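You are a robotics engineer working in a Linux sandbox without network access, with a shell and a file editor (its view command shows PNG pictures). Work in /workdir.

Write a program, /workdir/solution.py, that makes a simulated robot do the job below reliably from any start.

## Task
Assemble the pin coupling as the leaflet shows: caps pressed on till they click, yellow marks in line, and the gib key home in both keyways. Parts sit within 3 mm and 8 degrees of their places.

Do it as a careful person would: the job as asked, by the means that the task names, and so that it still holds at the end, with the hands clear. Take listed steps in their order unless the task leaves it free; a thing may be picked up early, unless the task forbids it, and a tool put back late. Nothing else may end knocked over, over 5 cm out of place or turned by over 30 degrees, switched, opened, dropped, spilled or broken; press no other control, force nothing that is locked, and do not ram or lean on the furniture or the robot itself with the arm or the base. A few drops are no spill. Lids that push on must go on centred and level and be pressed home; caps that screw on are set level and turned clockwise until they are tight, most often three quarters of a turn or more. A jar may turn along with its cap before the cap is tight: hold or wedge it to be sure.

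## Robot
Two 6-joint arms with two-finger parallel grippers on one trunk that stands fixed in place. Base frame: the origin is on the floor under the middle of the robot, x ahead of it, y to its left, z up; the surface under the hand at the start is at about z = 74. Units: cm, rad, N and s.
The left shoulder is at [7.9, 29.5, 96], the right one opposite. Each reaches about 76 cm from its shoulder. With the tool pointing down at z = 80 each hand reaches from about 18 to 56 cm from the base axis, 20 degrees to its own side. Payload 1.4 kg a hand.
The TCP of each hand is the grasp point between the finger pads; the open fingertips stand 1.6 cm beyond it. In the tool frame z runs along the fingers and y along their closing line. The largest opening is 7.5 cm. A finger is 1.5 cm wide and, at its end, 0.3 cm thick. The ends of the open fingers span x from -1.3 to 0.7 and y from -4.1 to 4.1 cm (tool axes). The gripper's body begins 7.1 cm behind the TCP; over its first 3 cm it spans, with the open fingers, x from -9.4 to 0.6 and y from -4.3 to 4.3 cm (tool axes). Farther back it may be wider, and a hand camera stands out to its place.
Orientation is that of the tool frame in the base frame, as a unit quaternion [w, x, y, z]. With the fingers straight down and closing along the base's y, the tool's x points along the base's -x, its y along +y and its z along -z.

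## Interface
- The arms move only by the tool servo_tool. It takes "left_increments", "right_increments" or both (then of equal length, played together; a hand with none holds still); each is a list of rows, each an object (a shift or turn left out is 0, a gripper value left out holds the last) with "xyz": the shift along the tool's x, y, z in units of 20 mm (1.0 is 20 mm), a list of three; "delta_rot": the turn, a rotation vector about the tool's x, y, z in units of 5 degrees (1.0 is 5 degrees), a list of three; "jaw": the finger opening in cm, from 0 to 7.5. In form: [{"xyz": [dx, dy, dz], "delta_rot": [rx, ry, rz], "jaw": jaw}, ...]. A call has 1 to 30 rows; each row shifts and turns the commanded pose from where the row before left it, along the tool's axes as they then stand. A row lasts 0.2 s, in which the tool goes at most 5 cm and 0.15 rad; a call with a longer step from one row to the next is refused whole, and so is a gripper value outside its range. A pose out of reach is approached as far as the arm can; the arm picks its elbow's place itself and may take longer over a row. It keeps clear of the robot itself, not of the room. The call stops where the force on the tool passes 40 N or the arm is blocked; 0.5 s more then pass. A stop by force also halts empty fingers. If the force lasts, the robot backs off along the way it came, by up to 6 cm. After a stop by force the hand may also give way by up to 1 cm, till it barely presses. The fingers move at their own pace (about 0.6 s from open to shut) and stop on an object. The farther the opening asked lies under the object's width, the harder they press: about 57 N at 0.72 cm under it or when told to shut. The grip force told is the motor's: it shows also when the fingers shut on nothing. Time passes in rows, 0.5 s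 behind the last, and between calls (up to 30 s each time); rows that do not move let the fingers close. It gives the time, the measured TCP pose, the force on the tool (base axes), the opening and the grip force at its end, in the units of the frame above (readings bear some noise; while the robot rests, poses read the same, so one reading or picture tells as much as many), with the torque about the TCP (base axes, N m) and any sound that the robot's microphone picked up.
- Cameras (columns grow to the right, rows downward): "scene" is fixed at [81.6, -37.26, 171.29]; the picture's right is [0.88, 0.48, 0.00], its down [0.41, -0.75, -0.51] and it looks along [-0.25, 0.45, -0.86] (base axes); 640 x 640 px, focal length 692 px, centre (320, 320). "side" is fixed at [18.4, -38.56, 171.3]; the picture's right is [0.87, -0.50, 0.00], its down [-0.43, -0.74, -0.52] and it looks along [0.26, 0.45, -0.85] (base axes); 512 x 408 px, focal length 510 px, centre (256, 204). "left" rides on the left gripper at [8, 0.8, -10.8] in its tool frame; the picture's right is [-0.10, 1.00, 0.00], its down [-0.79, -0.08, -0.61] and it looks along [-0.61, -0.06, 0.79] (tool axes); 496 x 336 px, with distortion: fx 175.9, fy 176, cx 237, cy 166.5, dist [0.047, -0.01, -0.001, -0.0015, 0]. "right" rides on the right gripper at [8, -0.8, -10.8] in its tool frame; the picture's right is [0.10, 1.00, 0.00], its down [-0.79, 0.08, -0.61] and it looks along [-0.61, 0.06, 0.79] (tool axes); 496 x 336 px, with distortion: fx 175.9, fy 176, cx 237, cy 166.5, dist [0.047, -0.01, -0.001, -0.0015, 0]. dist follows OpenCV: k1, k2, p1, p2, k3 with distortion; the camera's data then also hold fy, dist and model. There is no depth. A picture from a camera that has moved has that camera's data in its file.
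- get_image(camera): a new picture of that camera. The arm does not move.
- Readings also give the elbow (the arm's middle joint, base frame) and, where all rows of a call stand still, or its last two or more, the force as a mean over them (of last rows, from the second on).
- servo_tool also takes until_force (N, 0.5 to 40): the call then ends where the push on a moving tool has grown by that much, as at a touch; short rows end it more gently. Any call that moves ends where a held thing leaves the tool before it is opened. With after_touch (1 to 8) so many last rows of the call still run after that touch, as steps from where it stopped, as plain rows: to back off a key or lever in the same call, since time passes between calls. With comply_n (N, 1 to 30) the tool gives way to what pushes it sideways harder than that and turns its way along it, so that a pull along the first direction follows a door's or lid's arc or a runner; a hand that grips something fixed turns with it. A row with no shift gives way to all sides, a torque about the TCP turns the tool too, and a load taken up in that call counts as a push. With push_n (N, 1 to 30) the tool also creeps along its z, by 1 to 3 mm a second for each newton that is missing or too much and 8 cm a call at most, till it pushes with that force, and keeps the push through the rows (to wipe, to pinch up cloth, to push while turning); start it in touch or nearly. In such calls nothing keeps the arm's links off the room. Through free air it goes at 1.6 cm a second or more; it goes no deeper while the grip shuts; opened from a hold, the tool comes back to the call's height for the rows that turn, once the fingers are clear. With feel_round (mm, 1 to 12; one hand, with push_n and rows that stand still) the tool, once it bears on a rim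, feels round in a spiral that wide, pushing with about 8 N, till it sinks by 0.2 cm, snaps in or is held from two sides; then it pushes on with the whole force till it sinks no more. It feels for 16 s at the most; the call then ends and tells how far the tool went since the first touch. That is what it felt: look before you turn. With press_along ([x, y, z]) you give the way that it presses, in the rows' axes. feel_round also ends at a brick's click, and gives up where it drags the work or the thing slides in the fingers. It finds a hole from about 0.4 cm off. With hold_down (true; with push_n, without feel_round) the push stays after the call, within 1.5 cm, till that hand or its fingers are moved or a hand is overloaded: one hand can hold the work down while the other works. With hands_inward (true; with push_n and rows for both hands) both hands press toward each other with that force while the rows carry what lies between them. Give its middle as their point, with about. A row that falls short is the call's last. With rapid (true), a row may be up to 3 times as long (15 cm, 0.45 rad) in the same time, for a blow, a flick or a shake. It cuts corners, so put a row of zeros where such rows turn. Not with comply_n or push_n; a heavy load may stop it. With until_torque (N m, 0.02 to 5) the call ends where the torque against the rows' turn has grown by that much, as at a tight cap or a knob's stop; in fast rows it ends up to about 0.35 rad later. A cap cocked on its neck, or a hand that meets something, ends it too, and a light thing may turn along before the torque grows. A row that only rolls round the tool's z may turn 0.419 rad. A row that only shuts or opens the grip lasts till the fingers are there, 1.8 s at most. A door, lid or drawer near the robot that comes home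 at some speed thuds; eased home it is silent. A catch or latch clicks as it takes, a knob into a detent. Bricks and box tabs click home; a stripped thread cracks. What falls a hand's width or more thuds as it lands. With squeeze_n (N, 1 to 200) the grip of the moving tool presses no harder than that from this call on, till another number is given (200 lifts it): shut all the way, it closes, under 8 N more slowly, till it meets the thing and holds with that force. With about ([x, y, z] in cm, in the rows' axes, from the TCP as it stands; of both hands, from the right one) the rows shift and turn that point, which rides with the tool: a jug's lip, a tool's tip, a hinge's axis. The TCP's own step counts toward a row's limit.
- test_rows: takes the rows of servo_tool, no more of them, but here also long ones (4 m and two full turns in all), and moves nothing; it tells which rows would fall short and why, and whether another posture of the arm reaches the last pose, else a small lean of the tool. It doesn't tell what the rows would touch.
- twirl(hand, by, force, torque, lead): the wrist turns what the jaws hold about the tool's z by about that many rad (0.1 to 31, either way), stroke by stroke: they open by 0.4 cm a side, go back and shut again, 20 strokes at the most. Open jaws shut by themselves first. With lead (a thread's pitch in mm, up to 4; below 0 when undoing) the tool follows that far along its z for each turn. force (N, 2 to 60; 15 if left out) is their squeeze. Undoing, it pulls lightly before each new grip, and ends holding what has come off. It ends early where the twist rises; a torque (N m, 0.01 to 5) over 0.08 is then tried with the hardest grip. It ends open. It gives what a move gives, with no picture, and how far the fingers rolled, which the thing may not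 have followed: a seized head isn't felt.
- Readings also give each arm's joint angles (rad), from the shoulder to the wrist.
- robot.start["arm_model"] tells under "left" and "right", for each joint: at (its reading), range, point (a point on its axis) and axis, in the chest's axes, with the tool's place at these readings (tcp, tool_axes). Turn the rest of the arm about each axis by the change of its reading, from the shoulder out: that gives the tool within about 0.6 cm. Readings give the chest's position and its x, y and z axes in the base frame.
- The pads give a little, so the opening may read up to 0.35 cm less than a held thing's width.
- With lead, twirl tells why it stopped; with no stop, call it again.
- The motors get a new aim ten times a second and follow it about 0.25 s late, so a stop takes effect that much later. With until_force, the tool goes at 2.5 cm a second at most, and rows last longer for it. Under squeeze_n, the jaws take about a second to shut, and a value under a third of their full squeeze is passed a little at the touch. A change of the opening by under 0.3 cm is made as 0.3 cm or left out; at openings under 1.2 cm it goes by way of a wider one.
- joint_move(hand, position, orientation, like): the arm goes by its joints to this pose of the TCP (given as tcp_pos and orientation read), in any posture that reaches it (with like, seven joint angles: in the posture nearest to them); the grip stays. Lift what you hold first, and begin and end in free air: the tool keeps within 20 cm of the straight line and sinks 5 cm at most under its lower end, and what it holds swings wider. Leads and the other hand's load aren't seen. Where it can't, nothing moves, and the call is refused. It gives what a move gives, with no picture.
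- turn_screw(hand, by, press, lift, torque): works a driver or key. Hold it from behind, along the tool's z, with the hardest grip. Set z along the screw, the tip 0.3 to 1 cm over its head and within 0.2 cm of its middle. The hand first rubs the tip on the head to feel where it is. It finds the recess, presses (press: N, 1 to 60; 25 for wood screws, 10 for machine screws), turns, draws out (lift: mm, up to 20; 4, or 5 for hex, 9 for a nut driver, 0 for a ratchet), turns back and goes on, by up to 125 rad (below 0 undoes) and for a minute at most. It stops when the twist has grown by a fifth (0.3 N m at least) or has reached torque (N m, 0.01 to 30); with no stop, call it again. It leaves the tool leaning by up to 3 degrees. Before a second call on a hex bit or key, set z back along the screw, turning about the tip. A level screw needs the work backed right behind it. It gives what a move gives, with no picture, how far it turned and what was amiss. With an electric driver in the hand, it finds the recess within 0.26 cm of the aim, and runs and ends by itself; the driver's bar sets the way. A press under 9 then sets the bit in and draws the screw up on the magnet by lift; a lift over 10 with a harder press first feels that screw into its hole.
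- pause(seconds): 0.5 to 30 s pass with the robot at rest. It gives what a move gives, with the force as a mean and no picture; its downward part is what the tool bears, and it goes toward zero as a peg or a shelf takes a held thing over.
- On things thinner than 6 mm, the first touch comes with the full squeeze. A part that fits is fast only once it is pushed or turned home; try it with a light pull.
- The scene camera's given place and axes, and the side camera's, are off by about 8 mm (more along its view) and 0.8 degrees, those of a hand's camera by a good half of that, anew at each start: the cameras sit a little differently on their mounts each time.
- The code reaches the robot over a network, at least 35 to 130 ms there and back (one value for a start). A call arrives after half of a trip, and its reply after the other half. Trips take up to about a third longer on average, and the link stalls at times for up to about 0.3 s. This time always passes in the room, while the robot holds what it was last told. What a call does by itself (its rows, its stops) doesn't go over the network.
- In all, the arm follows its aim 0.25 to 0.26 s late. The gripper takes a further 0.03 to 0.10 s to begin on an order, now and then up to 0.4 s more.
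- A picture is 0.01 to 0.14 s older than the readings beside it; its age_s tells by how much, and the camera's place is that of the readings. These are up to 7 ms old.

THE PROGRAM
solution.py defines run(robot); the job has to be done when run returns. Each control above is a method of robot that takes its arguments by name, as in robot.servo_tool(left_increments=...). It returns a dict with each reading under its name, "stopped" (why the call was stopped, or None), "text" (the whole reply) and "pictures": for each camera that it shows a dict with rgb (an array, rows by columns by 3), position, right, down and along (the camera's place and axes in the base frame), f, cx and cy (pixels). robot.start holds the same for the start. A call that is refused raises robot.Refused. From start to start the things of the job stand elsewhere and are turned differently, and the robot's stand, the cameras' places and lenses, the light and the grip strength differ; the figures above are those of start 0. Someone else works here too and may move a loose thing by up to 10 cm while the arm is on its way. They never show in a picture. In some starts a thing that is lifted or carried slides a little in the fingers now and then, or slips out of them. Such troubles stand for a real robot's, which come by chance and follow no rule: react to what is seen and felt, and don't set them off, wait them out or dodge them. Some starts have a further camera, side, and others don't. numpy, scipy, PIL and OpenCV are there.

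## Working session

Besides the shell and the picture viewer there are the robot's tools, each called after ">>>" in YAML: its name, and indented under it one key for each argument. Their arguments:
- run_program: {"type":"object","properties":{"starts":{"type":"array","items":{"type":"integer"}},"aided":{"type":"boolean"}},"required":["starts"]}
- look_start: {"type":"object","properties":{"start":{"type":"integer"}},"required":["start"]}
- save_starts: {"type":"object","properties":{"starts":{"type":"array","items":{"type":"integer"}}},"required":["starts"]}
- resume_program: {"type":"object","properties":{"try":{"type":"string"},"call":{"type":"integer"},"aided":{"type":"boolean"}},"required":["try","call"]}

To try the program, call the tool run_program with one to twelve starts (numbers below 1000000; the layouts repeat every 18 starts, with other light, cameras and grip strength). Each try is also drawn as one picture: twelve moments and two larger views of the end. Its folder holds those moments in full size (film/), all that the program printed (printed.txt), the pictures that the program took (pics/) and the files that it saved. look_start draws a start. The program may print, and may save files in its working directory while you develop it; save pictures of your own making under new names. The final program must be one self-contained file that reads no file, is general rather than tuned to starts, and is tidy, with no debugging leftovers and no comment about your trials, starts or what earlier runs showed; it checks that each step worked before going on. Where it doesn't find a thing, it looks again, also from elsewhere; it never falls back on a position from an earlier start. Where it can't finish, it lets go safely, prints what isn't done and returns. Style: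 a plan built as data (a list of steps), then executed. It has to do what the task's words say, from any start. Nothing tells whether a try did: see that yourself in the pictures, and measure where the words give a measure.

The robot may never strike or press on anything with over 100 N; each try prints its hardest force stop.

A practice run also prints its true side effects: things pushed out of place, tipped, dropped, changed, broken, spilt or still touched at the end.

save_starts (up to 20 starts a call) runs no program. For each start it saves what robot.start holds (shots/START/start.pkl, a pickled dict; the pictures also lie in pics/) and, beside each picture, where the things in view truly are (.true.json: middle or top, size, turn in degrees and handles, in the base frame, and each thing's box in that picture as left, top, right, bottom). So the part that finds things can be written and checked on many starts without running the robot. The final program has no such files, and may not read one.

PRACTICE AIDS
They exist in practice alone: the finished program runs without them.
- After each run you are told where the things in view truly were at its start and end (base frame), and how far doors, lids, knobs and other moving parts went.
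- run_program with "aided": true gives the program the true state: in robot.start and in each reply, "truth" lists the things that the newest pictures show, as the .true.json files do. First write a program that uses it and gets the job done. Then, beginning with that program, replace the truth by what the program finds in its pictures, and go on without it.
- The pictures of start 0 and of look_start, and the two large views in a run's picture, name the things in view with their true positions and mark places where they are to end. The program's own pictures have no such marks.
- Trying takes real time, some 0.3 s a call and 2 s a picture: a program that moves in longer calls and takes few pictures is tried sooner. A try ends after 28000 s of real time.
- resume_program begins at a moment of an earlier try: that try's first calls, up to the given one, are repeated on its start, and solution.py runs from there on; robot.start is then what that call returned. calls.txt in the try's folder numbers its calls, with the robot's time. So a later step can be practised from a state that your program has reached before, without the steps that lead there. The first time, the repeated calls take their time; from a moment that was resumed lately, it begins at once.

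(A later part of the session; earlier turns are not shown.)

```bash
cd /workdir; cat p/70_scene.py p/72_search.py p/74_room.py
```

```text
# ---------------------------------------------------------------- the scene

FAIR_RATE, GOOD_RATE, MOST_SURPRISE = 0.23, 0.35, 30
SLIP = (0.4, 7)     # how far a part may slide and turn in the fingers
POOR_MERIT, GOOD_MERIT, FAIR_MERIT, SURE_MERIT = 0.6, 1.0, 1.25, 1.7


class Scene:
    """The things and the hands, kept up to date from pictures."""

    def __init__(self, robot):
        self.robot, self.belief, self.things, self.table_colours = robot, Belief(), [], {}
        self.ends = (-56.0, 56.0)     # how far the table is known to go to the right and to the left
        self.hands = {name: Hand(self.belief, name, robot.start) for name in SIDES}
        self.cameras = {name: hand.camera for name, hand in self.hands.items()}
        for name, picture in robot.start["pictures"].items():
            if name not in self.cameras:
                axes = Rotation.from_matrix(np.c_[picture["right"], picture["down"], picture["along"]])
                self.cameras[name] = Frame(self.belief, pose(picture["position"], axes.as_matrix()),
                                           spread_of(0.7, 0.7, 1.3, 0.7, 0.7, 0.7))

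    def all(self, *kinds):
        return [thing for thing in self.things if thing.kind in kinds]

    def lacks(self, kinds):
        return [kind for kind in kinds if sum(thing.merit > FAIR_MERIT for thing in self.all(kind)) < kind.count]

    def add(self, kind, local, spread, parent=None):
        self.things.append(Thing(self.belief, kind, local, spread, parent))
        return self.things[-1]

    def forget(self, thing):
        self.things.remove(thing)
        self.belief.drop(thing)

    def ground_at(self, point):
        """The height of the fixed things' top at a point."""
        heights = [TABLE]
        for thing in self.all(*FIXTURES):
            over = carry(inv(thing.T), [[*point[:2], TABLE + 50]])
            for solid in thing.kind.shape.solids:
                near, far = solid.span(over, -Z[None], 0)
                heights += [TABLE + 50 - near[0]] * bool(far[0] > near[0])
        return max(heights)

    def grounds(self, view, uv, height):
        """The heights of the surfaces on which a thing may stand whose middle, that high over them, shows there."""
        levels = TABLE + np.array([0, PLATE_TOP, 1.17, 2.0, FLANGE_TOP])
        return [z for z in levels if any(abs(self.ground_at(p) - z) < 0.15 for p in view.on_plane(uv + disc(3, 3), z + height))]

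    def placed(self, but=None):
        return [(thing.kind.shape, thing.T) for thing in self.things if thing is not but]

    def picture(self, camera, picture=None, keep=False):
        """Takes a picture. One to keep gets a frame of its own, which stays when the hand moves on."""
        frame = self.cameras[camera]
        view = View(picture or self.robot.get_image(camera=camera)["pictures"][camera], frame.copy() if keep else frame)
        shapes = [(hand.shape, hand.T) for hand in self.hands.values()]
        shapes += [(arm_shape(hand.side, hand.true_q), pose()) for name, hand in self.hands.items() if name != camera]
        view.robot = [(shape, inv(view.frame.T) @ T) for shape, T in shapes]
        view.balance(view.paint(shapes + self.placed(), 4), self.table_colours.get(camera))
        self.table_colours[camera] = view.table_colour
        return view

    def blockers(self, view, shape, T, but=None):
        return view.before(shape, T, self.placed(but) + view.robot_shapes())

    def sight(self, view, thing, most_surprise=MOST_SURPRISE):
        """Fits a thing in a picture and learns from the fit if it is sound."""
        shape, A = thing.kind.shape, thing.rates_from(view.frame)
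        fit = view.fit(shape, thing.T, A @ self.belief.P @ A.T, self.blockers(view, shape, thing.T, thing))
        if fit and fit.rate > (GOOD_RATE if fit.loose else FAIR_RATE) and fit.surprise < most_surprise:
            self.belief.absorb(A, fit.H, fit.g)
            view.seen[thing] = fit
        return view.seen.get(thing)

    def sight_fingers(self, view, hand):
        A = hand.rates_from(view.frame)
        fit = view.fit(hand.shape, hand.T, A @ self.belief.P @ A.T, [])
        if fit and fit.rate > GOOD_RATE:
            self.belief.absorb(A, fit.H, fit.g)
            hand.finger_looks += 1

    def has_slipped(self, view, hand):
        """Whether the held part fits a picture clearly better away from where it was."""
        thing, shape = hand.held, hand.held.kind.shape
        blockers, spread = self.blockers(view, shape, thing.T, thing), thing.doubt(view.frame)
        stayed, slid = (view.fit(shape, thing.T, spread + more, blockers) for more in (0, hand.slip_spread(*SLIP)))
        if not stayed or not slid or slid.rate < GOOD_RATE:
            return False
        return slid.rate > stayed.rate + 0.1 or stayed.surprise > 16

    def near(self, point, reach):
        return [thing for thing in self.things if thing.kind.width and norm(thing.middle - point) < reach]

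    def look(self, camera, *wanted, keep=False):
        """Takes a picture and learns from the large things in it and from the wanted ones."""
        view, hand = self.picture(camera, keep=keep), self.hands.get(camera)
        if hand and not hand.held and hand.width > 1.2 and hand.finger_looks < 16:
            self.sight_fingers(view, hand)
        for holder in self.hands.values():
            if holder.held and (holder is hand or holder.held in wanted) and self.has_slipped(view, holder):
                holder.allow_slip(*SLIP)
        for thing in dict.fromkeys(self.all(BASE) + self.all(UPPER, *FIXTURES) + list(wanted)):
            if view.shows(view.pixels(carry(thing.T, thing.kind.shape.corners))).any():
                self.sight(view, thing)
        return view


# ---------------------------------------------------------------- finding things

def resting(kind, middle, tilt, yaw, ground):
    """The pose of a thing at rest on the ground with its middle over that point."""
    R = turn(yaw * Z) @ turn(tilt * Y)
    return pose(np.r_[(middle - R @ kind.shape.middle)[:2], ground - (kind.shape.corners @ R[2]).min()], R)


def level_spread(T, shift, yaw, lean=0.15, rise=0.015):
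    """The spread, in the frame T, of a thing that may be shifted and turned on a level ground."""
    return spread_in(pose(R=T[:3, :3].T), spread_of(shift, shift, rise, lean, lean, yaw))


class Search:
    """Finds what is missing from the scene in some pictures."""

    def __init__(self, scene, views):
        self.scene, self.views, self.masks = scene, views, {}

    def unexplained(self, view):
        """How surely each pixel shows something that isn't known yet."""
        if self.masks.get(view, (None,))[0] != self.scene.belief.stamp:
            known = view.paint(self.scene.placed() + view.robot_shapes(), 2)
            self.masks[view] = self.scene.belief.stamp, view.colours["any"] * ~known
        return self.masks[view][1]

    def spots(self, view, thinnest, thickest):
        """The middles of unexplained patches on the table whose half widths lie in a range."""
        mask = (self.unexplained(view) > 0.5).astype(np.uint8)
        _, labels, stats, _ = cv2.connectedComponentsWithStats(1 - mask, connectivity=4)
        depth = cv2.distanceTransform(mask | (stats[labels, 4] < 300), cv2.DIST_L2, 5)
        depth = cv2.GaussianBlur(depth, (0, 0), 0.8)
        uv = np.argwhere((depth >= cv2.dilate(depth, np.ones((7, 7)))) & (depth > 1))[:, ::-1]
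        found, around = [], np.linspace(0, 2 * math.pi, 24, endpoint=False)
        for u, v in sorted(uv, key=lambda at: -depth[at[1], at[0]]):
            p = view.on_plane((u, v), TABLE + 1)[0]
            half = depth[v, u] / view.scale(p)
            rim = (u, v) + (2 * depth[v, u] + 3) * np.c_[np.cos(around), np.sin(around)]
            if (15 < p[0] < 90 and abs(p[1]) < 70 and thinnest < half < thickest
                    and view.read(view.colours["any"], rim).min() < 0.3
                    and all(math.hypot(u - a, v - b) > 2.5 * depth[b, a] for a, b in found)):
                found.append((u, v))
                yield np.array([u, v], float), half

    def merit(self, view, kind, T, but=None):
        """How well a picture bears out such a thing at T, from about 0 to 2, and how much that counts."""
        shape = kind.shape
        blockers = self.scene.blockers(view, shape, T, but)
        line, core = view.outline(shape, T, blockers, 2.0), carry(T, shape.core)
        core = view.pixels(core[view.sees(core, blockers)])
        if len(line.uv) < 8 or len(core) < 15:
            return 0.0, 0.0
        fill = (ramp(view.read(view.colours["any"], core).mean(), 0.1, 0.7)
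                * ramp(view.read(view.colours[kind.colour], core).mean(), 0.05, 0.35))
        hull = cv2.convexHull(view.pixels(carry(T, shape.corners)).astype(np.float32))[:, 0]
        rim = np.vstack([hull + s * (np.roll(hull, 1, 0) - hull) for s in (0.17, 0.5, 0.83)])
        lengths = np.tile(norm(np.roll(hull, 1, 0) - hull, axis=1), 3)
        out = np.tile(unit(hull - np.roll(hull, 1, 0))[:, ::-1] * (1, -1), (3, 1))
        halo = view.read(self.unexplained(view), rim + 3 * out) @ lengths / lengths.sum()
        merit = view.agreement(line, blur=0.6) + fill - halo
        if kind.mark and view.sees(carry(T, [kind.mark]), blockers)[0]:
            merit += 0.5 * (view.read(view.colours["tan"], view.pixels(carry(T, kind.mark) + np.c_[disc(0.3, 0.3), np.zeros(5)])).max() - 1)
        return merit, line.share ** 2 * min(view.scale(T[:3, 3]) / 6, 2) ** 2

    def joint_merit(self, kind, T, source=None):
        """The mean merit in all pictures of a pose that was found in one of them."""
        merits = []
        for view in self.views:
            at = T
            if view is not source and view.shows(view.pixels(carry(T, kind.shape.middle))):
                line = view.outline(kind.shape, T, self.scene.blockers(view, kind.shape, T), 2.5)
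                if len(line.uv) >= 8:
                    spread = 2 * spread_in(inv(T) @ source.frame.T, source.frame.doubt(view.frame)) if source else 0
                    at = view.sweep(T, line, spread + spread_of(0.12, 0.12, 0.12, 0, 0, 0))[0]
            merits.append(self.merit(view, kind, at))
        merits, weights = np.array(merits).T
        return merits @ weights / (weights.sum() + 0.03)

    def guesses(self, view, kind, uv, tilts):
        """The poses of such a thing that suit a spot best, with their merits."""
        ranked = []
        for tilt in map(rad, tilts):
            height = carry(resting(kind, np.zeros(3), tilt, 0, 0), kind.shape.middle)[2]
            for ground in self.scene.grounds(view, uv, height) if kind.width else [TABLE]:
                middle = view.on_plane(uv, ground + height)[0]
                for yaw in np.radians(np.arange(0, 360, 10 if kind.shape.radius > 4 else 20) if tilt or kind.mark or kind.sockets else [0]):
                    T = resting(kind, middle, tilt, yaw, ground)
                    line = view.outline(kind.shape, T, self.scene.blockers(view, kind.shape, T), 3.0)
                    if len(line.uv) >= 6:
                        T, score = view.sweep(T, line, level_spread(T, 0.25 * kind.shape.radius + 0.2, 0))
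                        ranked.append((score * line.share ** 0.3, tilt, T))
        ranked.sort(key=lambda entry: -entry[0])
        for _, tilt, T in ranked[:8 if kind.mark else 3]:
            spread = level_spread(T, 0.4, 6, *((6, 0.2) if tilt else ()))
            fit = view.fit(kind.shape, T, spread, self.scene.blockers(view, kind.shape, T))
            if fit:
                yield self.merit(view, kind, fit.seen)[0], fit.T, tilt

    def explain(self, view, uv, half, kinds):
        """Adds the thing that accounts best for a spot, if one does."""
        patch = uv + disc(math.ceil(half * view.scale(view.on_plane(uv, TABLE)[0])), 1)
        kinds = [kind for kind in kinds if view.read(view.colours[kind.colour], patch).mean() > 0.25]
        best = GOOD_MERIT, None, None, None
        for rests in (slice(0, 1), slice(1, None)):
            for kind in kinds if best[0] < SURE_MERIT else ():
                guesses = list(self.guesses(view, kind, uv, kind.rests[rests]))
                for merit, T, tilt in guesses:
                    if merit > max(GOOD_MERIT, max(guess[0] for guess in guesses) - 0.2):
                        best = max(best, (self.joint_merit(kind, T, view), kind, T, tilt), key=lambda entry: entry[0])
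        merit, kind, T, tilt = best
        if kind:
            self.admit(kind, T, level_spread(T, 1.5, 6, *((6, 0.2) if tilt else ())), merit, view)

    def admit(self, kind, T, spread, merit, source=None):
        thing = self.scene.add(kind, T, spread)
        thing.merit = merit
        for view in sorted(self.views, key=lambda other: other is not source):
            self.scene.sight(view, thing)
        return thing

    def find(self, kinds, thinnest, thickest):
        for view in self.views:
            for uv, half in list(self.spots(view, thinnest, thickest)):
                if self.scene.lacks(kinds) and view.read(self.unexplained(view), uv + disc(4, 1)).mean() > 0.1:
                    self.explain(view, uv, half, kinds)

    def find_table(self):
        """Finds the table's ends, and the leaflet as the place of its size where no picture shows the table."""
        grid = np.stack(np.meshgrid(np.arange(10, 110), np.arange(-90, 90), TABLE, indexing="ij"), -1)[:, :, 0]
        bare = np.zeros(grid.shape[:2], np.float32)
        for view in self.views:
            uv = view.pixels(grid)
            bare = np.maximum(bare, view.shows(uv) * (1 - view.read(view.colours["any"], uv)))
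        wide = grid[0, (bare > 0.8).sum(0) > 12, 1]
        self.scene.ends = wide.min() + 1, wide.max() - 1
        x, y = np.mgrid[-30:31, -30:31].astype(np.float32)
        best = 0.5, None
        for yaw in np.radians(np.arange(0, 360, 3)):
            u, v = x * math.cos(yaw) + y * math.sin(yaw), abs(y * math.cos(yaw) - x * math.sin(yaw))
            under, around = (u > 0) & (u < 12) & (v < 21.2), (u > -3) & (u < 12) & (v < 24)
            around &= ~under
            match = cv2.filter2D(bare, -1, around / around.sum() - under / under.sum(), borderType=cv2.BORDER_CONSTANT)
            at = grid[np.unravel_index(match.argmax(), match.shape)]
            if match.max() > best[0] and at[:2] @ (math.cos(yaw), math.sin(yaw)) > 0:
                best = match.max(), pose(at, turn(yaw * Z))
        if best[1] is not None:
            self.admit(LEAFLET, best[1], level_spread(best[1], 1.5, 2), SURE_MERIT)

    def find_in_racks(self):
        """Looks for the things that the racks are made for."""
        for rack in self.scene.all(*FIXTURES):
            for x, z, depth, name in rack.kind.sockets:
                kind, at = next(kind for kind in PARTS if kind.name == name), rack.T @ pose((x, 0, z))
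                if all(norm(thing.T[:3, 3] - at[:3, 3]) > 1 for thing in self.scene.all(kind)):
                    poses = [at @ pose(R=turn(rad(yaw) * Z)) for yaw in (range(0, 360, 15) if kind.keyed else [0])]
                    merit, T = max(((self.joint_merit(kind, T), T) for T in poses), key=lambda entry: entry[0])
                    if merit > FAIR_MERIT:
                        self.admit(kind, T, level_spread(T, 0.25, 12, 2 if kind.keyed else 0.15, 0.03), merit).depth = depth

    def worth(self, thing):
        """The mean merit of a known thing in the pictures, and how much that counts."""
        merits, weights = np.array([self.merit(view, thing.kind, view.seen[thing].seen if thing in view.seen else thing.T, thing)
                                    for view in self.views]).T
        return merits @ weights / (weights.sum() + 1e-6), weights.sum()

    def review(self, things):
        """Forgets those of some things that the pictures show not to be there."""
        for thing in things:
            merit, weight = self.worth(thing)
            if weight > 0.3 and merit < POOR_MERIT:
                self.scene.forget(thing)
                self.masks.clear()
            elif weight > 0.3:
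                thing.merit = merit

    def find_turn(self, shaft):
        """Looks for the keyway all round a shaft."""
        poses = [shaft.T @ pose(R=turn(rad(yaw) * Z)) for yaw in range(0, 360, 6)]
        scores = np.zeros(len(poses))
        for view in self.views:
            if shaft in view.seen:
                seen, blockers = view.seen[shaft].seen @ inv(shaft.T), self.scene.blockers(view, SHAFT.shape, shaft.T, shaft)
                for i, T in enumerate(poses):
                    line = view.outline(KEYWAY, seen @ T, blockers, 1.0)
                    scores[i] += len(line.uv) and (view.agreement(line) - 0.3) * line.weights.sum()
        if scores.max() > 3:
            shaft.rebase(inv(shaft.T) @ poses[scores.argmax()])
            shaft.loosen(spread_of(0, 0, 0, 0, 0, 6))
            shaft.turn_known = True

    def find_all(self):
        self.find([BASE, UPPER], 2, 9)
        if not self.scene.all(LEAFLET):
            self.find_table()
        self.find([PIN_RACK, WASHER_RACK, KEY_RACK], 1.3, 6)
        self.find_in_racks()
        self.find([SHAFT, CENTRING, PIN, BUFFER, CAP], 0.2, 2)


# ---------------------------------------------------------------- room to move in

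STAND = Shape(block((-20, 16.5), (-44, 44), (0, 86)), block((-20, 11), (-36, 36), (0, 130)))
ARM_GAP = 2.5       # between the balls of the two arms
TRAVEL_GAP = 1.5    # round a travelling hand


class Room:
    """What the hands have to keep clear of, as it stands now."""

    def __init__(self, scene, but=None):
        placed = [(STAND, pose())] + [(thing.kind.shape, thing.T) for thing in scene.things
                                      if thing is not but and thing.state != "held"]
        self.shapes = [(shape, inv(T)) for shape, T in placed]
        self.middles = np.array([carry(T, shape.middle) for shape, T in placed])
        self.radii = np.array([shape.radius for shape, _ in placed])
        self.right_end, self.left_end = scene.ends

    def gap(self, points, need):
        """The least room to spare, up to 3 cm, round points that each need some."""
        _, y, z = points.T
        gap = min(3.0, (np.minimum(z - TABLE, np.minimum(self.left_end - y, y - self.right_end)) - need).min())
        near = cdist(self.middles, points) < self.radii[:, None] + need + gap
        for i in np.flatnonzero(near.any(1)):
            shape, back = self.shapes[i]
            gap = min(gap, (shape.distance(carry(back, points[near[i]])) - (need + 0 * y)[near[i]]).min())
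        return gap

    def hand_gap(self, T, width):
        return self.gap(carry(T, hand_points(width)), hand_skin()[:, 4])


def hand_points(width):
    return hand_skin()[:, :3] + np.outer(hand_skin()[:, 3] * width / 2, Y)


def balls_gap(a, b):
    return (cdist(a[:, :3], b[:, :3]) - a[:, 3:] - b[:, 3]).min()


def straight(side, start, end, step=0.5):
    """The joint angles along a straight move."""
    shift, spin = end[:3, 3] - start[:3, 3], turn_of(start[:3, :3].T @ end[:3, :3])
    n = max(1, math.ceil(norm(shift) / step), math.ceil(norm(spin) / 0.1))
    return [angles_of(side, pose(start[:3, 3] + s * shift, start[:3, :3] @ turn(s * spin))) for s in np.arange(1, n + 1) / n]


def raised(hand, T, height):
    """A pose lifted to at least that height, and drawn toward the shoulder as far as it then has to be."""
    inward = unit((root_of(hand.side) - T[:3, 3]) * (1, 1, 0))
    for back in (0, 1, 2, 4, 7, 11, -3, -6):
        lifted = shifted(T, max(0, height - T[2, 3]) * Z + back * inward)
        if hand.leeway_at(angles_of(hand.side, lifted)) > 0.02:
            return lifted
    return T


def paced(side, corners):
    """A way through joint angles, its corners rounded and cut into rows that start and end gently."""
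    for _ in range(2):
        corners = [corners[0]] + [a + s * (b - a) for a, b in zip(corners, corners[1:]) for s in (0.25, 0.75)] + [corners[-1]]
    poses = [chain(side, q)[0] for q in corners]
    steps = [twist_of(inv(a) @ b) for a, b in zip(poses, poses[1:])]
    gone = np.cumsum([0] + [max(norm(d[:3]) / 3.6, norm(d[3:]) / 0.12) + 1e-6 for d in steps])
    pace = np.cumsum([0.5] + [1] * max(0, math.ceil(gone[-1] - 1.4)) + [0.6, 0.3])
    return list(np.array([np.interp(pace * gone[-1] / pace[-1], gone, q) for q in np.transpose(corners)]).T)


def find_way(room, hand, other, goal, width):
    """Rows of joint angles that take a hand to a pose clear of everything, or None."""
    balls = arm_balls(other.side, other.true_q)

    def gap_at(q):
        T = chain(hand.side, q)[0]
        gap = min(room.hand_gap(T, width), balls_gap(arm_balls(hand.side, q), balls) - ARM_GAP + TRAVEL_GAP)
        if hand.held:
            gap = min(gap, room.gap(carry(T @ hand.held.local, hand.held.kind.shape.skin), 0.0))
        return gap, T[:3, 3]

    start, end = hand.true_q, angles_of(hand.side, goal)
    ends = [gap_at(start), gap_at(end)]

    def is_clear(q):
        gap, p = gap_at(q)
        return gap > min([TRAVEL_GAP] + [room_there - 0.1 + 0.15 * norm(p - there) for room_there, there in ends])

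    top, drawn_in = max(hand.T[2, 3], goal[2, 3]), angles_of(hand.side, park_of(hand.side))
    for height, by_park in [(h, False) for h in (0, top + 2, top + 5, top + 9, top + 14)] + [(top + 5, True), (top + 12, True)]:
        vias = [angles_of(hand.side, raised(hand, T, height)) for T in (hand.T, goal)]
        corners = [start, vias[0]] + [drawn_in] * by_park + [vias[1], end]
        way = paced(hand.side, [q for a, b in zip(corners, corners[1:]) for q in np.linspace(a, b, 4)[:-1]] + [end])
        if all(is_clear(q) for a, b in zip([start] + way, way) for q in ((a + b) / 2, b)):
            return way
    return None


def park_of(side):
    return pose((33, 33 * side, 99), attitude(0, rad(10)))
```

```bash
cd /workdir; cat p/76_grips.py p/80_motion.py p/84_lookout.py
```

```text
# ---------------------------------------------------------------- choosing grips

TILTS = np.radians([-32, -25, -15, -5, 5, 15, 25, 33, 40, 46, 52, 58])
SPINS = [pose(R=turn(rad(angle) * Z)) for angle in range(0, 360, 15)]
MARGINS = {0.7: 0.0, 0.45: 0.3, 0.25: 1.0}     # room between an open finger and the part, and its cost
REGRIP_COST = 4.0


@dataclass(eq=False)
class Seat:
    """A place for a part: a pose in a parent frame, and how deep the part goes in there."""
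    parent: Frame
    local: np.ndarray
    depth: float = 0.0

    @property
    def T(self):
        return self.parent.T @ self.local if self.parent else self.local


@dataclass(eq=False)
class Stance:
    """How a hand stands to a part that it takes or puts down."""
    cost: float
    hand: Hand
    grip: np.ndarray      # the part's pose in the tool frame
    variant: np.ndarray   # a turn of the part that makes no difference to the job
    opening: float

    def tool(self, P):
        return P @ self.variant @ inv(self.grip)


def pad_point(tilt, rise):
    """The point of a pad that is to meet a part, that high over the pad's lowest corner."""
    ahead, _, up = attitude(0, tilt)
    outline = np.array([(PAD_NEAR, 0, -4), (PAD_NEAR, 0, PAD_END), (PAD_FAR, 0, PAD_END), (pad_far_edge(-4), 0, -4)])
    u, h = outline @ ahead, outline @ up
    k = h.argmin()
    near, far = np.interp(h[k] + rise, h[k::-1], u[k::-1]), np.interp(h[k] + rise, h[k:], u[k:])
    return up * (h[k] + rise) + ahead * min((near + far) / 2, near + 0.6)


def pinching(point, heading, tilt, rise):
    R = attitude(heading, tilt)
    return pose(point - R @ pad_point(tilt, rise), R)


def variants_of(kind):
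    return [pose()] if kind.keyed else SPINS


def is_upright(P):
    return P[2, 2] > math.cos(rad(20))


def is_sound(kind, grip):
    """Whether the fingers meet the part with their pads alone."""
    return kind.shape.distance(carry(inv(grip), hand_points(kind.width + 0.2))).min() > 0.02


@lru_cache(maxsize=20)
def upright_grips(kind):
    headings = {KEY: (90, 270), UPPER: range(0, 360, 15),
                SHAFT: [a for a in range(0, 360, 15) if 20 < a % 180 < 160]}.get(kind, [0])
    grips = [inv(pinching(kind.pinch, rad(heading), tilt, kind.pinch[2] - kind.tips)) for heading in headings for tilt in TILTS]
    return [grip for grip in grips if is_sound(kind, grip)]


def grips_at(kind, P):
    """The grips for a part at P, each with the variants that suit it there."""
    if is_upright(P):
        return [(grip, variants_of(kind)) for grip in upright_grips(kind)]
    grips = []
    for V in [pose()] + [pose(2 * kind.shape.middle[2] * Z, turn(math.pi * Y))] * kind.two_way:
        point = carry(P @ V, kind.pinch)
        for heading in azimuth(P[:3, 2]) + np.array([0, math.pi]):
            grips += [(inv(pinching(point, heading, tilt, rise)) @ P @ V, [V]) for tilt in TILTS for rise in (0.65, 0.4)]
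    return [(grip, variants) for grip, variants in grips if is_sound(kind, grip)]


def hover_of(hand, T, height):
    """The pose that high over a tool's pose, drawn back along the fingers' gap as far as it has to be."""
    behind = unit(np.cross(Z, T[:3, 1]))
    for back in (0, 1, 2.5, 4):
        hover = shifted(T, height * Z + back * behind)
        if hand.leeway_at(angles_of(hand.side, hover)) > 0.02:
            return hover
    return None


def clearing(kind, depth):
    """How high over its place a part and the open fingers are free of it."""
    return max(depth, 2 * kind.shape.middle[2] - kind.tips) + 1.2


def awkwardness(hand, T, depth):
    """What speaks against a tool pose from which the hand also has to rise by depth."""
    q = angles_of(hand.side, T)
    spare = hand.leeway_at(q)
    if spare > 0.02:
        spare = min(spare, hand.leeway_at(angles_of(hand.side, shifted(T, (depth + 0.4) * Z))))
    if spare <= 0.02:
        return math.inf
    return 0.12 / (spare + 0.02) + ((tilt_of(T) - rad(15)) / rad(35)) ** 2 + 0.1 * q[5] ** 2


class Planner:
    """Finds how to bring one part to a seat: at once, or by way of a place where it is gripped anew."""

    def __init__(self, scene, thing, daring=0.0):
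        self.scene, self.thing, self.kind, self.room = scene, thing, thing.kind, Room(scene, thing)
        self.daring = daring     # how much of the room that is kept round the hand may be used up

    def stance(self, hand, grip, P, variants, depth):
        """The best way to have the part at P in that grip, or None."""
        best, tools = None, [P @ V @ inv(grip) for V in variants]
        costs = [awkwardness(hand, T, depth) for T in tools]
        for i in np.argsort(costs):
            if costs[i] >= (best.cost if best else math.inf):
                break
            hover = hover_of(hand, tools[i], clearing(self.kind, depth))
            if hover is None:
                continue
            for margin, cost in MARGINS.items():
                opening = self.kind.width + 2 * margin
                gap = self.room.hand_gap(tools[i], opening)
                if gap > -self.daring and all(self.room.hand_gap(T, opening) > -self.daring for T in (hover, (hover + tools[i]) / 2)):
                    cost += costs[i] + 4 * max(0.25 - gap, 0)
                    if not best or cost < best.cost:
                        best = Stance(cost, hand, grip, variants[i], opening)
                    break
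        return best

    def picks(self, P, depth):
        stances = [self.stance(hand, grip, P, variants, depth)
                   for hand in self.scene.hands.values() for grip, variants in grips_at(self.kind, P)]
        return sorted(filter(None, stances), key=lambda stance: stance.cost)

    def put(self, hand, grip, seat):
        return self.stance(hand, grip, seat.T, variants_of(self.kind), seat.depth)

    def cheapest(self, stances, seat, limit=math.inf):
        """Of some stances the one whose grip also suits a seat best, and what both cost."""
        best = limit, None
        for stance in stances:
            if stance.cost >= best[0]:
                break
            other = self.put(stance.hand, stance.grip, seat)
            if other and stance.cost + other.cost < best[0]:
                best = stance.cost + other.cost, stance
        return best if best[1] else (math.inf, None)

    def rests(self):
        """Places where the part can be stood for a while, the handiest first."""
        if self.kind is KEY:
            places = [Seat(rack, pose((x, 0, z)), depth) for rack in self.scene.all(PIN_RACK, KEY_RACK)
                      for x, z, depth, _ in rack.kind.sockets]
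            places = [seat for seat in places if set(self.scene.near(seat.T[:3, 3] + 2 * Z, 2)) <= {self.thing}]
        else:
            reach = norm(self.kind.shape.corners[:, :2], axis=1).max() + 3
            grid = [np.array([x, y, TABLE]) for x in range(28, 58, 2) for y in range(-36, 37, 2)]
            grid.sort(key=lambda p: sum((norm(p - root_of(side)) - 42) ** 2 for side in SIDES.values()))
            points = []
            for p in grid:
                if all(norm(p - q) > 7 for q in points) and self.room.gap(np.c_[p[:2] + disc(reach, 0.5), np.full(len(disc(reach, 0.5)), TABLE + 0.7)], 0.0) > 0.1:
                    points.append(p)
            places = [Seat(None, pose(p)) for p in points[:10]]
        return [Seat(seat.parent, seat.local @ V, seat.depth) for seat in places for V in (SPINS[::2] if self.kind.keyed else [pose()])]

    def route(self, seat):
        """The cost of the best route, its first grip, and where that takes the part; or None."""
        picks = self.picks(self.thing.T, self.thing.depth)
        cost, pick = self.cheapest(picks, seat)
        best = cost, pick, seat
        if cost > REGRIP_COST + 2 and picks:
            lasts = self.picks(seat.T, seat.depth)
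            for i, rest in enumerate(self.rests()):
                second = self.cheapest(lasts[:40], rest, best[0] - REGRIP_COST - picks[0].cost)[0]
                first, pick = self.cheapest(picks[:40], rest, best[0] - REGRIP_COST - second)
                if pick:
                    best = first + second + REGRIP_COST, pick, rest
        return best if best[1] else None


# ---------------------------------------------------------------- moving

LAG_KEEP, LAG_GAIN = 0.55, 0.3     # the share of the joints' lag that outlasts a move, and that a small move adds


class Trouble(Exception):
    """A step didn't go as it should."""


def nearest_on(side, way, q):
    """The joint angles on a way whose tool stands nearest to that of q."""
    fine = [a + s * (b - a) for a, b in zip(way, way[1:]) for s in np.linspace(0, 1, 9)]
    p = chain(side, q)[0][:3, 3]
    return min(fine, key=lambda at: norm(chain(side, at)[0][:3, 3] - p))


class Motion:
    """Moves the hands to true poses, making up for the arms' errors, friction and play."""

    def __init__(self, robot, scene):
        self.robot, self.scene, self.reply = robot, scene, robot.start

    def other(self, hand):
        return next(other for other in self.scene.hands.values() if other is not hand)

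    def call(self, hand, rows, **options):
        """Plays some rows and takes in the readings."""
        before = hand.q
        self.reply = self.robot.servo_tool(**{hand.name + "_increments": rows}, **options)
        for each in self.scene.hands.values():
            each.read(self.reply)
        hand.play = np.clip(hand.play + hand.q - before, -PLAY, PLAY)
        hand.stir(hand.q - before, 3 if {"until_force", "push_n"} & set(options) else 1)

    def check_hold(self, hand):
        if hand.held and not hand.grips(hand.held.kind):
            lost, hand.held = hand.held, None
            self.scene.forget(lost)
            raise Trouble(f"the {lost.kind.name} left the fingers")

    def play(self, hand, way, jaw=None, **options):
        """Takes a hand through true joint angles. Returns whether it got through unstopped."""
        return all(self.play_rows(hand, way[at:at + 30], jaw, options) for at in range(0, len(way), 30))

    def play_rows(self, hand, way, jaw, options):
        aims, q, play = [hand.aim], hand.true_q, hand.play
        lead = LAG_KEEP * (hand.aim - hand.q)
        for target in way:
            lead = np.clip(lead + LAG_GAIN * (target - q), -FRICTION, FRICTION)
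            play, q = np.clip(play + target - q, -PLAY, PLAY), target
            aims.append(hand.reading_for(target) + play + lead)
        poses = [chain(hand.side, aim)[0] for aim in aims]
        steps = [twist_of(inv(a) @ b) for a, b in zip(poses, poses[1:])]
        rows = [{"xyz": (step[:3] / 2).tolist(), "delta_rot": (np.degrees(step[3:]) / 5).tolist()} for step in steps]
        if jaw is not None:
            rows[0]["jaw"] = jaw
        self.call(hand, rows, **options)
        through = not self.reply["stopped"] and norm(hand.q - aims[-1]) < 0.1
        if through:
            hand.play = np.clip(play + hand.q + lead - aims[-1], -PLAY, PLAY) if len(way) > 3 else hand.play
            hand.aim = aims[-1] + 0.15 * (hand.q + lead - aims[-1])
        else:
            hand.aim = nearest_on(hand.side, aims, hand.q) if "until_force" in options else hand.q
        self.check_hold(hand)
        return through

    def jaw(self, hand, width, **options):
        self.call(hand, [{"jaw": float(np.clip(width, 0, 7.5))}], **options)

    def line(self, hand, T, step=1.0, **options):
        way = straight(hand.side, hand.T, T, step)
        if min(hand.leeway_at(q) for q in way) < -0.01:
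            raise Trouble("out of reach")
        return self.play(hand, way, **options)

    def press(self, hand, force, rows=3, **options):
        """Pushes straight down with a force, from where the hand is."""
        self.call(hand, [{"xyz": [0, 0, 0]}] * rows, push_n=force, press_along=(-hand.T[2, :3]).tolist(), **options)
        hand.aim = hand.q
        self.check_hold(hand)

    def travel(self, hand, T, jaw=None):
        """Goes to a pose by a clear way; the other hand makes room if it has to."""
        other = self.other(hand)
        for _ in range(3):
            way = find_way(Room(self.scene), hand, other, T, max(hand.width, jaw or 0))
            if way and self.play(hand, way, jaw) and norm(hand.T[:3, 3] - T[:3, 3]) < 1.5:
                return
            self.park(other)
        raise Trouble(f"no way for the {hand.name} hand")

    def park(self, hand):
        if norm(hand.T[:3, 3] - park_of(hand.side)[:3, 3]) > 3:
            self.play(hand, find_way(Room(self.scene), hand, self.other(hand), park_of(hand.side), hand.width) or [])


# ---------------------------------------------------------------- looking round

SURVEY = ((0, 0), (-10, 20), (10, 18), (8, 40), (-8, 40))     # from the lower half, to each hand's own side
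CAMERA_DIP = rad(52.4)     # of a hand's camera with the fingers straight down


def way_of(bearing, dip):
    return np.array([math.cos(bearing) * math.cos(dip), math.sin(bearing) * math.cos(dip), -math.sin(dip)])


def looking_at(hand, point, bearing, dip, distance, over=rad(20), aside=0.0):
    """The tool's pose whose camera sees a point along a bearing and dip, that far off the line to the fingers."""
    R = attitude(bearing + aside, CAMERA_DIP + over - dip)
    return pose(point - distance * way_of(bearing, dip) - R @ hand.camera.local[:3, 3], R)


class Lookout:
    """Takes the cameras to where they see what is needed."""

    def __init__(self, scene, motion):
        self.scene, self.motion = scene, motion
        self.fixed = [name for name in scene.cameras if name not in scene.hands]

    def first_look(self):
        pictures = self.scene.robot.start["pictures"]
        views = [self.scene.picture(name, pictures[name]) for name in self.fixed + list(self.scene.hands) if name in pictures]
        Search(self.scene, views).find([BASE, UPPER], 2, 9)

    def go_and_see(self, hand, point, swing=0.0):
        """Takes a hand's camera to a point. Returns whether there was a place to see it from."""
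        room, bearing = Room(self.scene), azimuth(point - root_of(hand.side)) + swing
        for dip, distance in ((50, 27), (42, 30), (60, 25), (35, 34), (70, 24)):
            T = looking_at(hand, point, bearing, rad(dip), distance)
            if hand.leeway_at(angles_of(hand.side, T)) > 0.1 and room.hand_gap(T, 7.5) > 2 and T[2, 3] > TABLE + 13:
                self.motion.travel(hand, T, jaw=7.5)
                return True
        return False

    def search(self, stops, swing=0.0):
        """Looks at some points, each with a hand, and brings the scene up to date."""
        scene, kept = self.scene, []
        try:
            for hand, point in stops:
                if not hand.held and self.go_and_see(hand, point, swing):
                    kept.append(scene.look(hand.name, *scene.near(point, 15), keep=True))
            for hand in scene.hands.values():
                self.motion.park(hand)
            search = Search(scene, [scene.look(name, *scene.things) for name in self.fixed] + kept)
            search.review([thing for thing in scene.things if thing.state == "loose"])
            search.find_all()
        finally:
            for view in kept:
                scene.belief.drop(view.frame)

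    def look_again(self, view):
        """Seeks what is missing in a hand's last picture and in new ones of the fixed cameras."""
        search = Search(self.scene, [view] + [self.scene.look(name) for name in self.fixed])
        search.review([thing for thing in self.scene.things if thing.state == "loose"])
        search.find_all()

    def survey(self, swing=0.0):
        x, y = self.scene.all(BASE)[0].T[:2, 3] if self.scene.all(BASE) else (50, 0)
        self.search([(hand, np.array([x + dx, y + dy * hand.side, TABLE + 2]))
                     for hand in self.scene.hands.values() for dx, dy in SURVEY], swing)

    def watch(self, hand, tool):
        """Brings the other hand's camera to where it sees the held part from another side, with the tool at that pose."""
        other, room, part = self.motion.other(hand), Room(self.scene), hand.held
        P, q = tool @ part.local, angles_of(hand.side, tool)
        point = carry(P, part.kind.shape.middle)
        ray = unit(point - (tool @ hand.camera.local)[:3, 3])
        balls = np.vstack([arm_balls(hand.side, q), arm_balls(hand.side, hand.true_q)])
        blockers = [(hand.shape, tool), (arm_shape(hand.side, q), pose())] + self.scene.placed(part)

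        def worth(eye):
            points = carry(P, part.kind.shape.edges(carry(inv(P), eye), 0.25)[0])
            seen = np.ones(len(points), bool)
            for shape, T in blockers:
                if shape.may_hide(T, eye, point, part.kind.shape.radius):
                    seen &= ~shape.hides(carry(inv(T), points), carry(inv(T), eye), shape.slack)
            return seen.mean() * (1.05 - (unit(point - eye) @ ray) ** 2)

        def is_free(q, gap):
            return other.leeway_at(q) > 0.08 and balls_gap(arm_balls(other.side, q), balls) > gap

        ways = [(worth(point - 22 * way_of(bearing, dip)), bearing, dip)
                for bearing in np.radians(np.arange(0, 360, 15)) for dip in np.radians([20, 32, 45, 60])]
        options = sorted([(score / distance, bearing, dip, distance) for score, bearing, dip in ways
                          for distance in (17, 20, 24, 29, 35)], reverse=True)
        eye, along = other.camera.T[:3, 3], carry(inv(other.camera.T), point)
        in_view = abs(along[0]) < along[2] and -0.7 < along[1] / along[2] < 0.2 and is_free(other.true_q, ARM_GAP)
        blockers.append((other.shape, other.T))
        present = in_view * worth(eye) / norm(point - eye)
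        for score, bearing, dip, distance in options:
            if 0.7 * score <= present:
                return
            for over, aside in np.radians([(12, 35), (12, -35), (24, 0), (24, 25), (24, -25), (0, 42), (0, -42)]):
                T = looking_at(other, point, bearing, dip, distance, over, aside)
                if is_free(angles_of(other.side, T), ARM_GAP + 1) and room.hand_gap(T, other.width) > TRAVEL_GAP:
                    way = find_way(room, other, hand, T, other.width)
                    if way:
                        self.motion.play(other, way)
                        return
```

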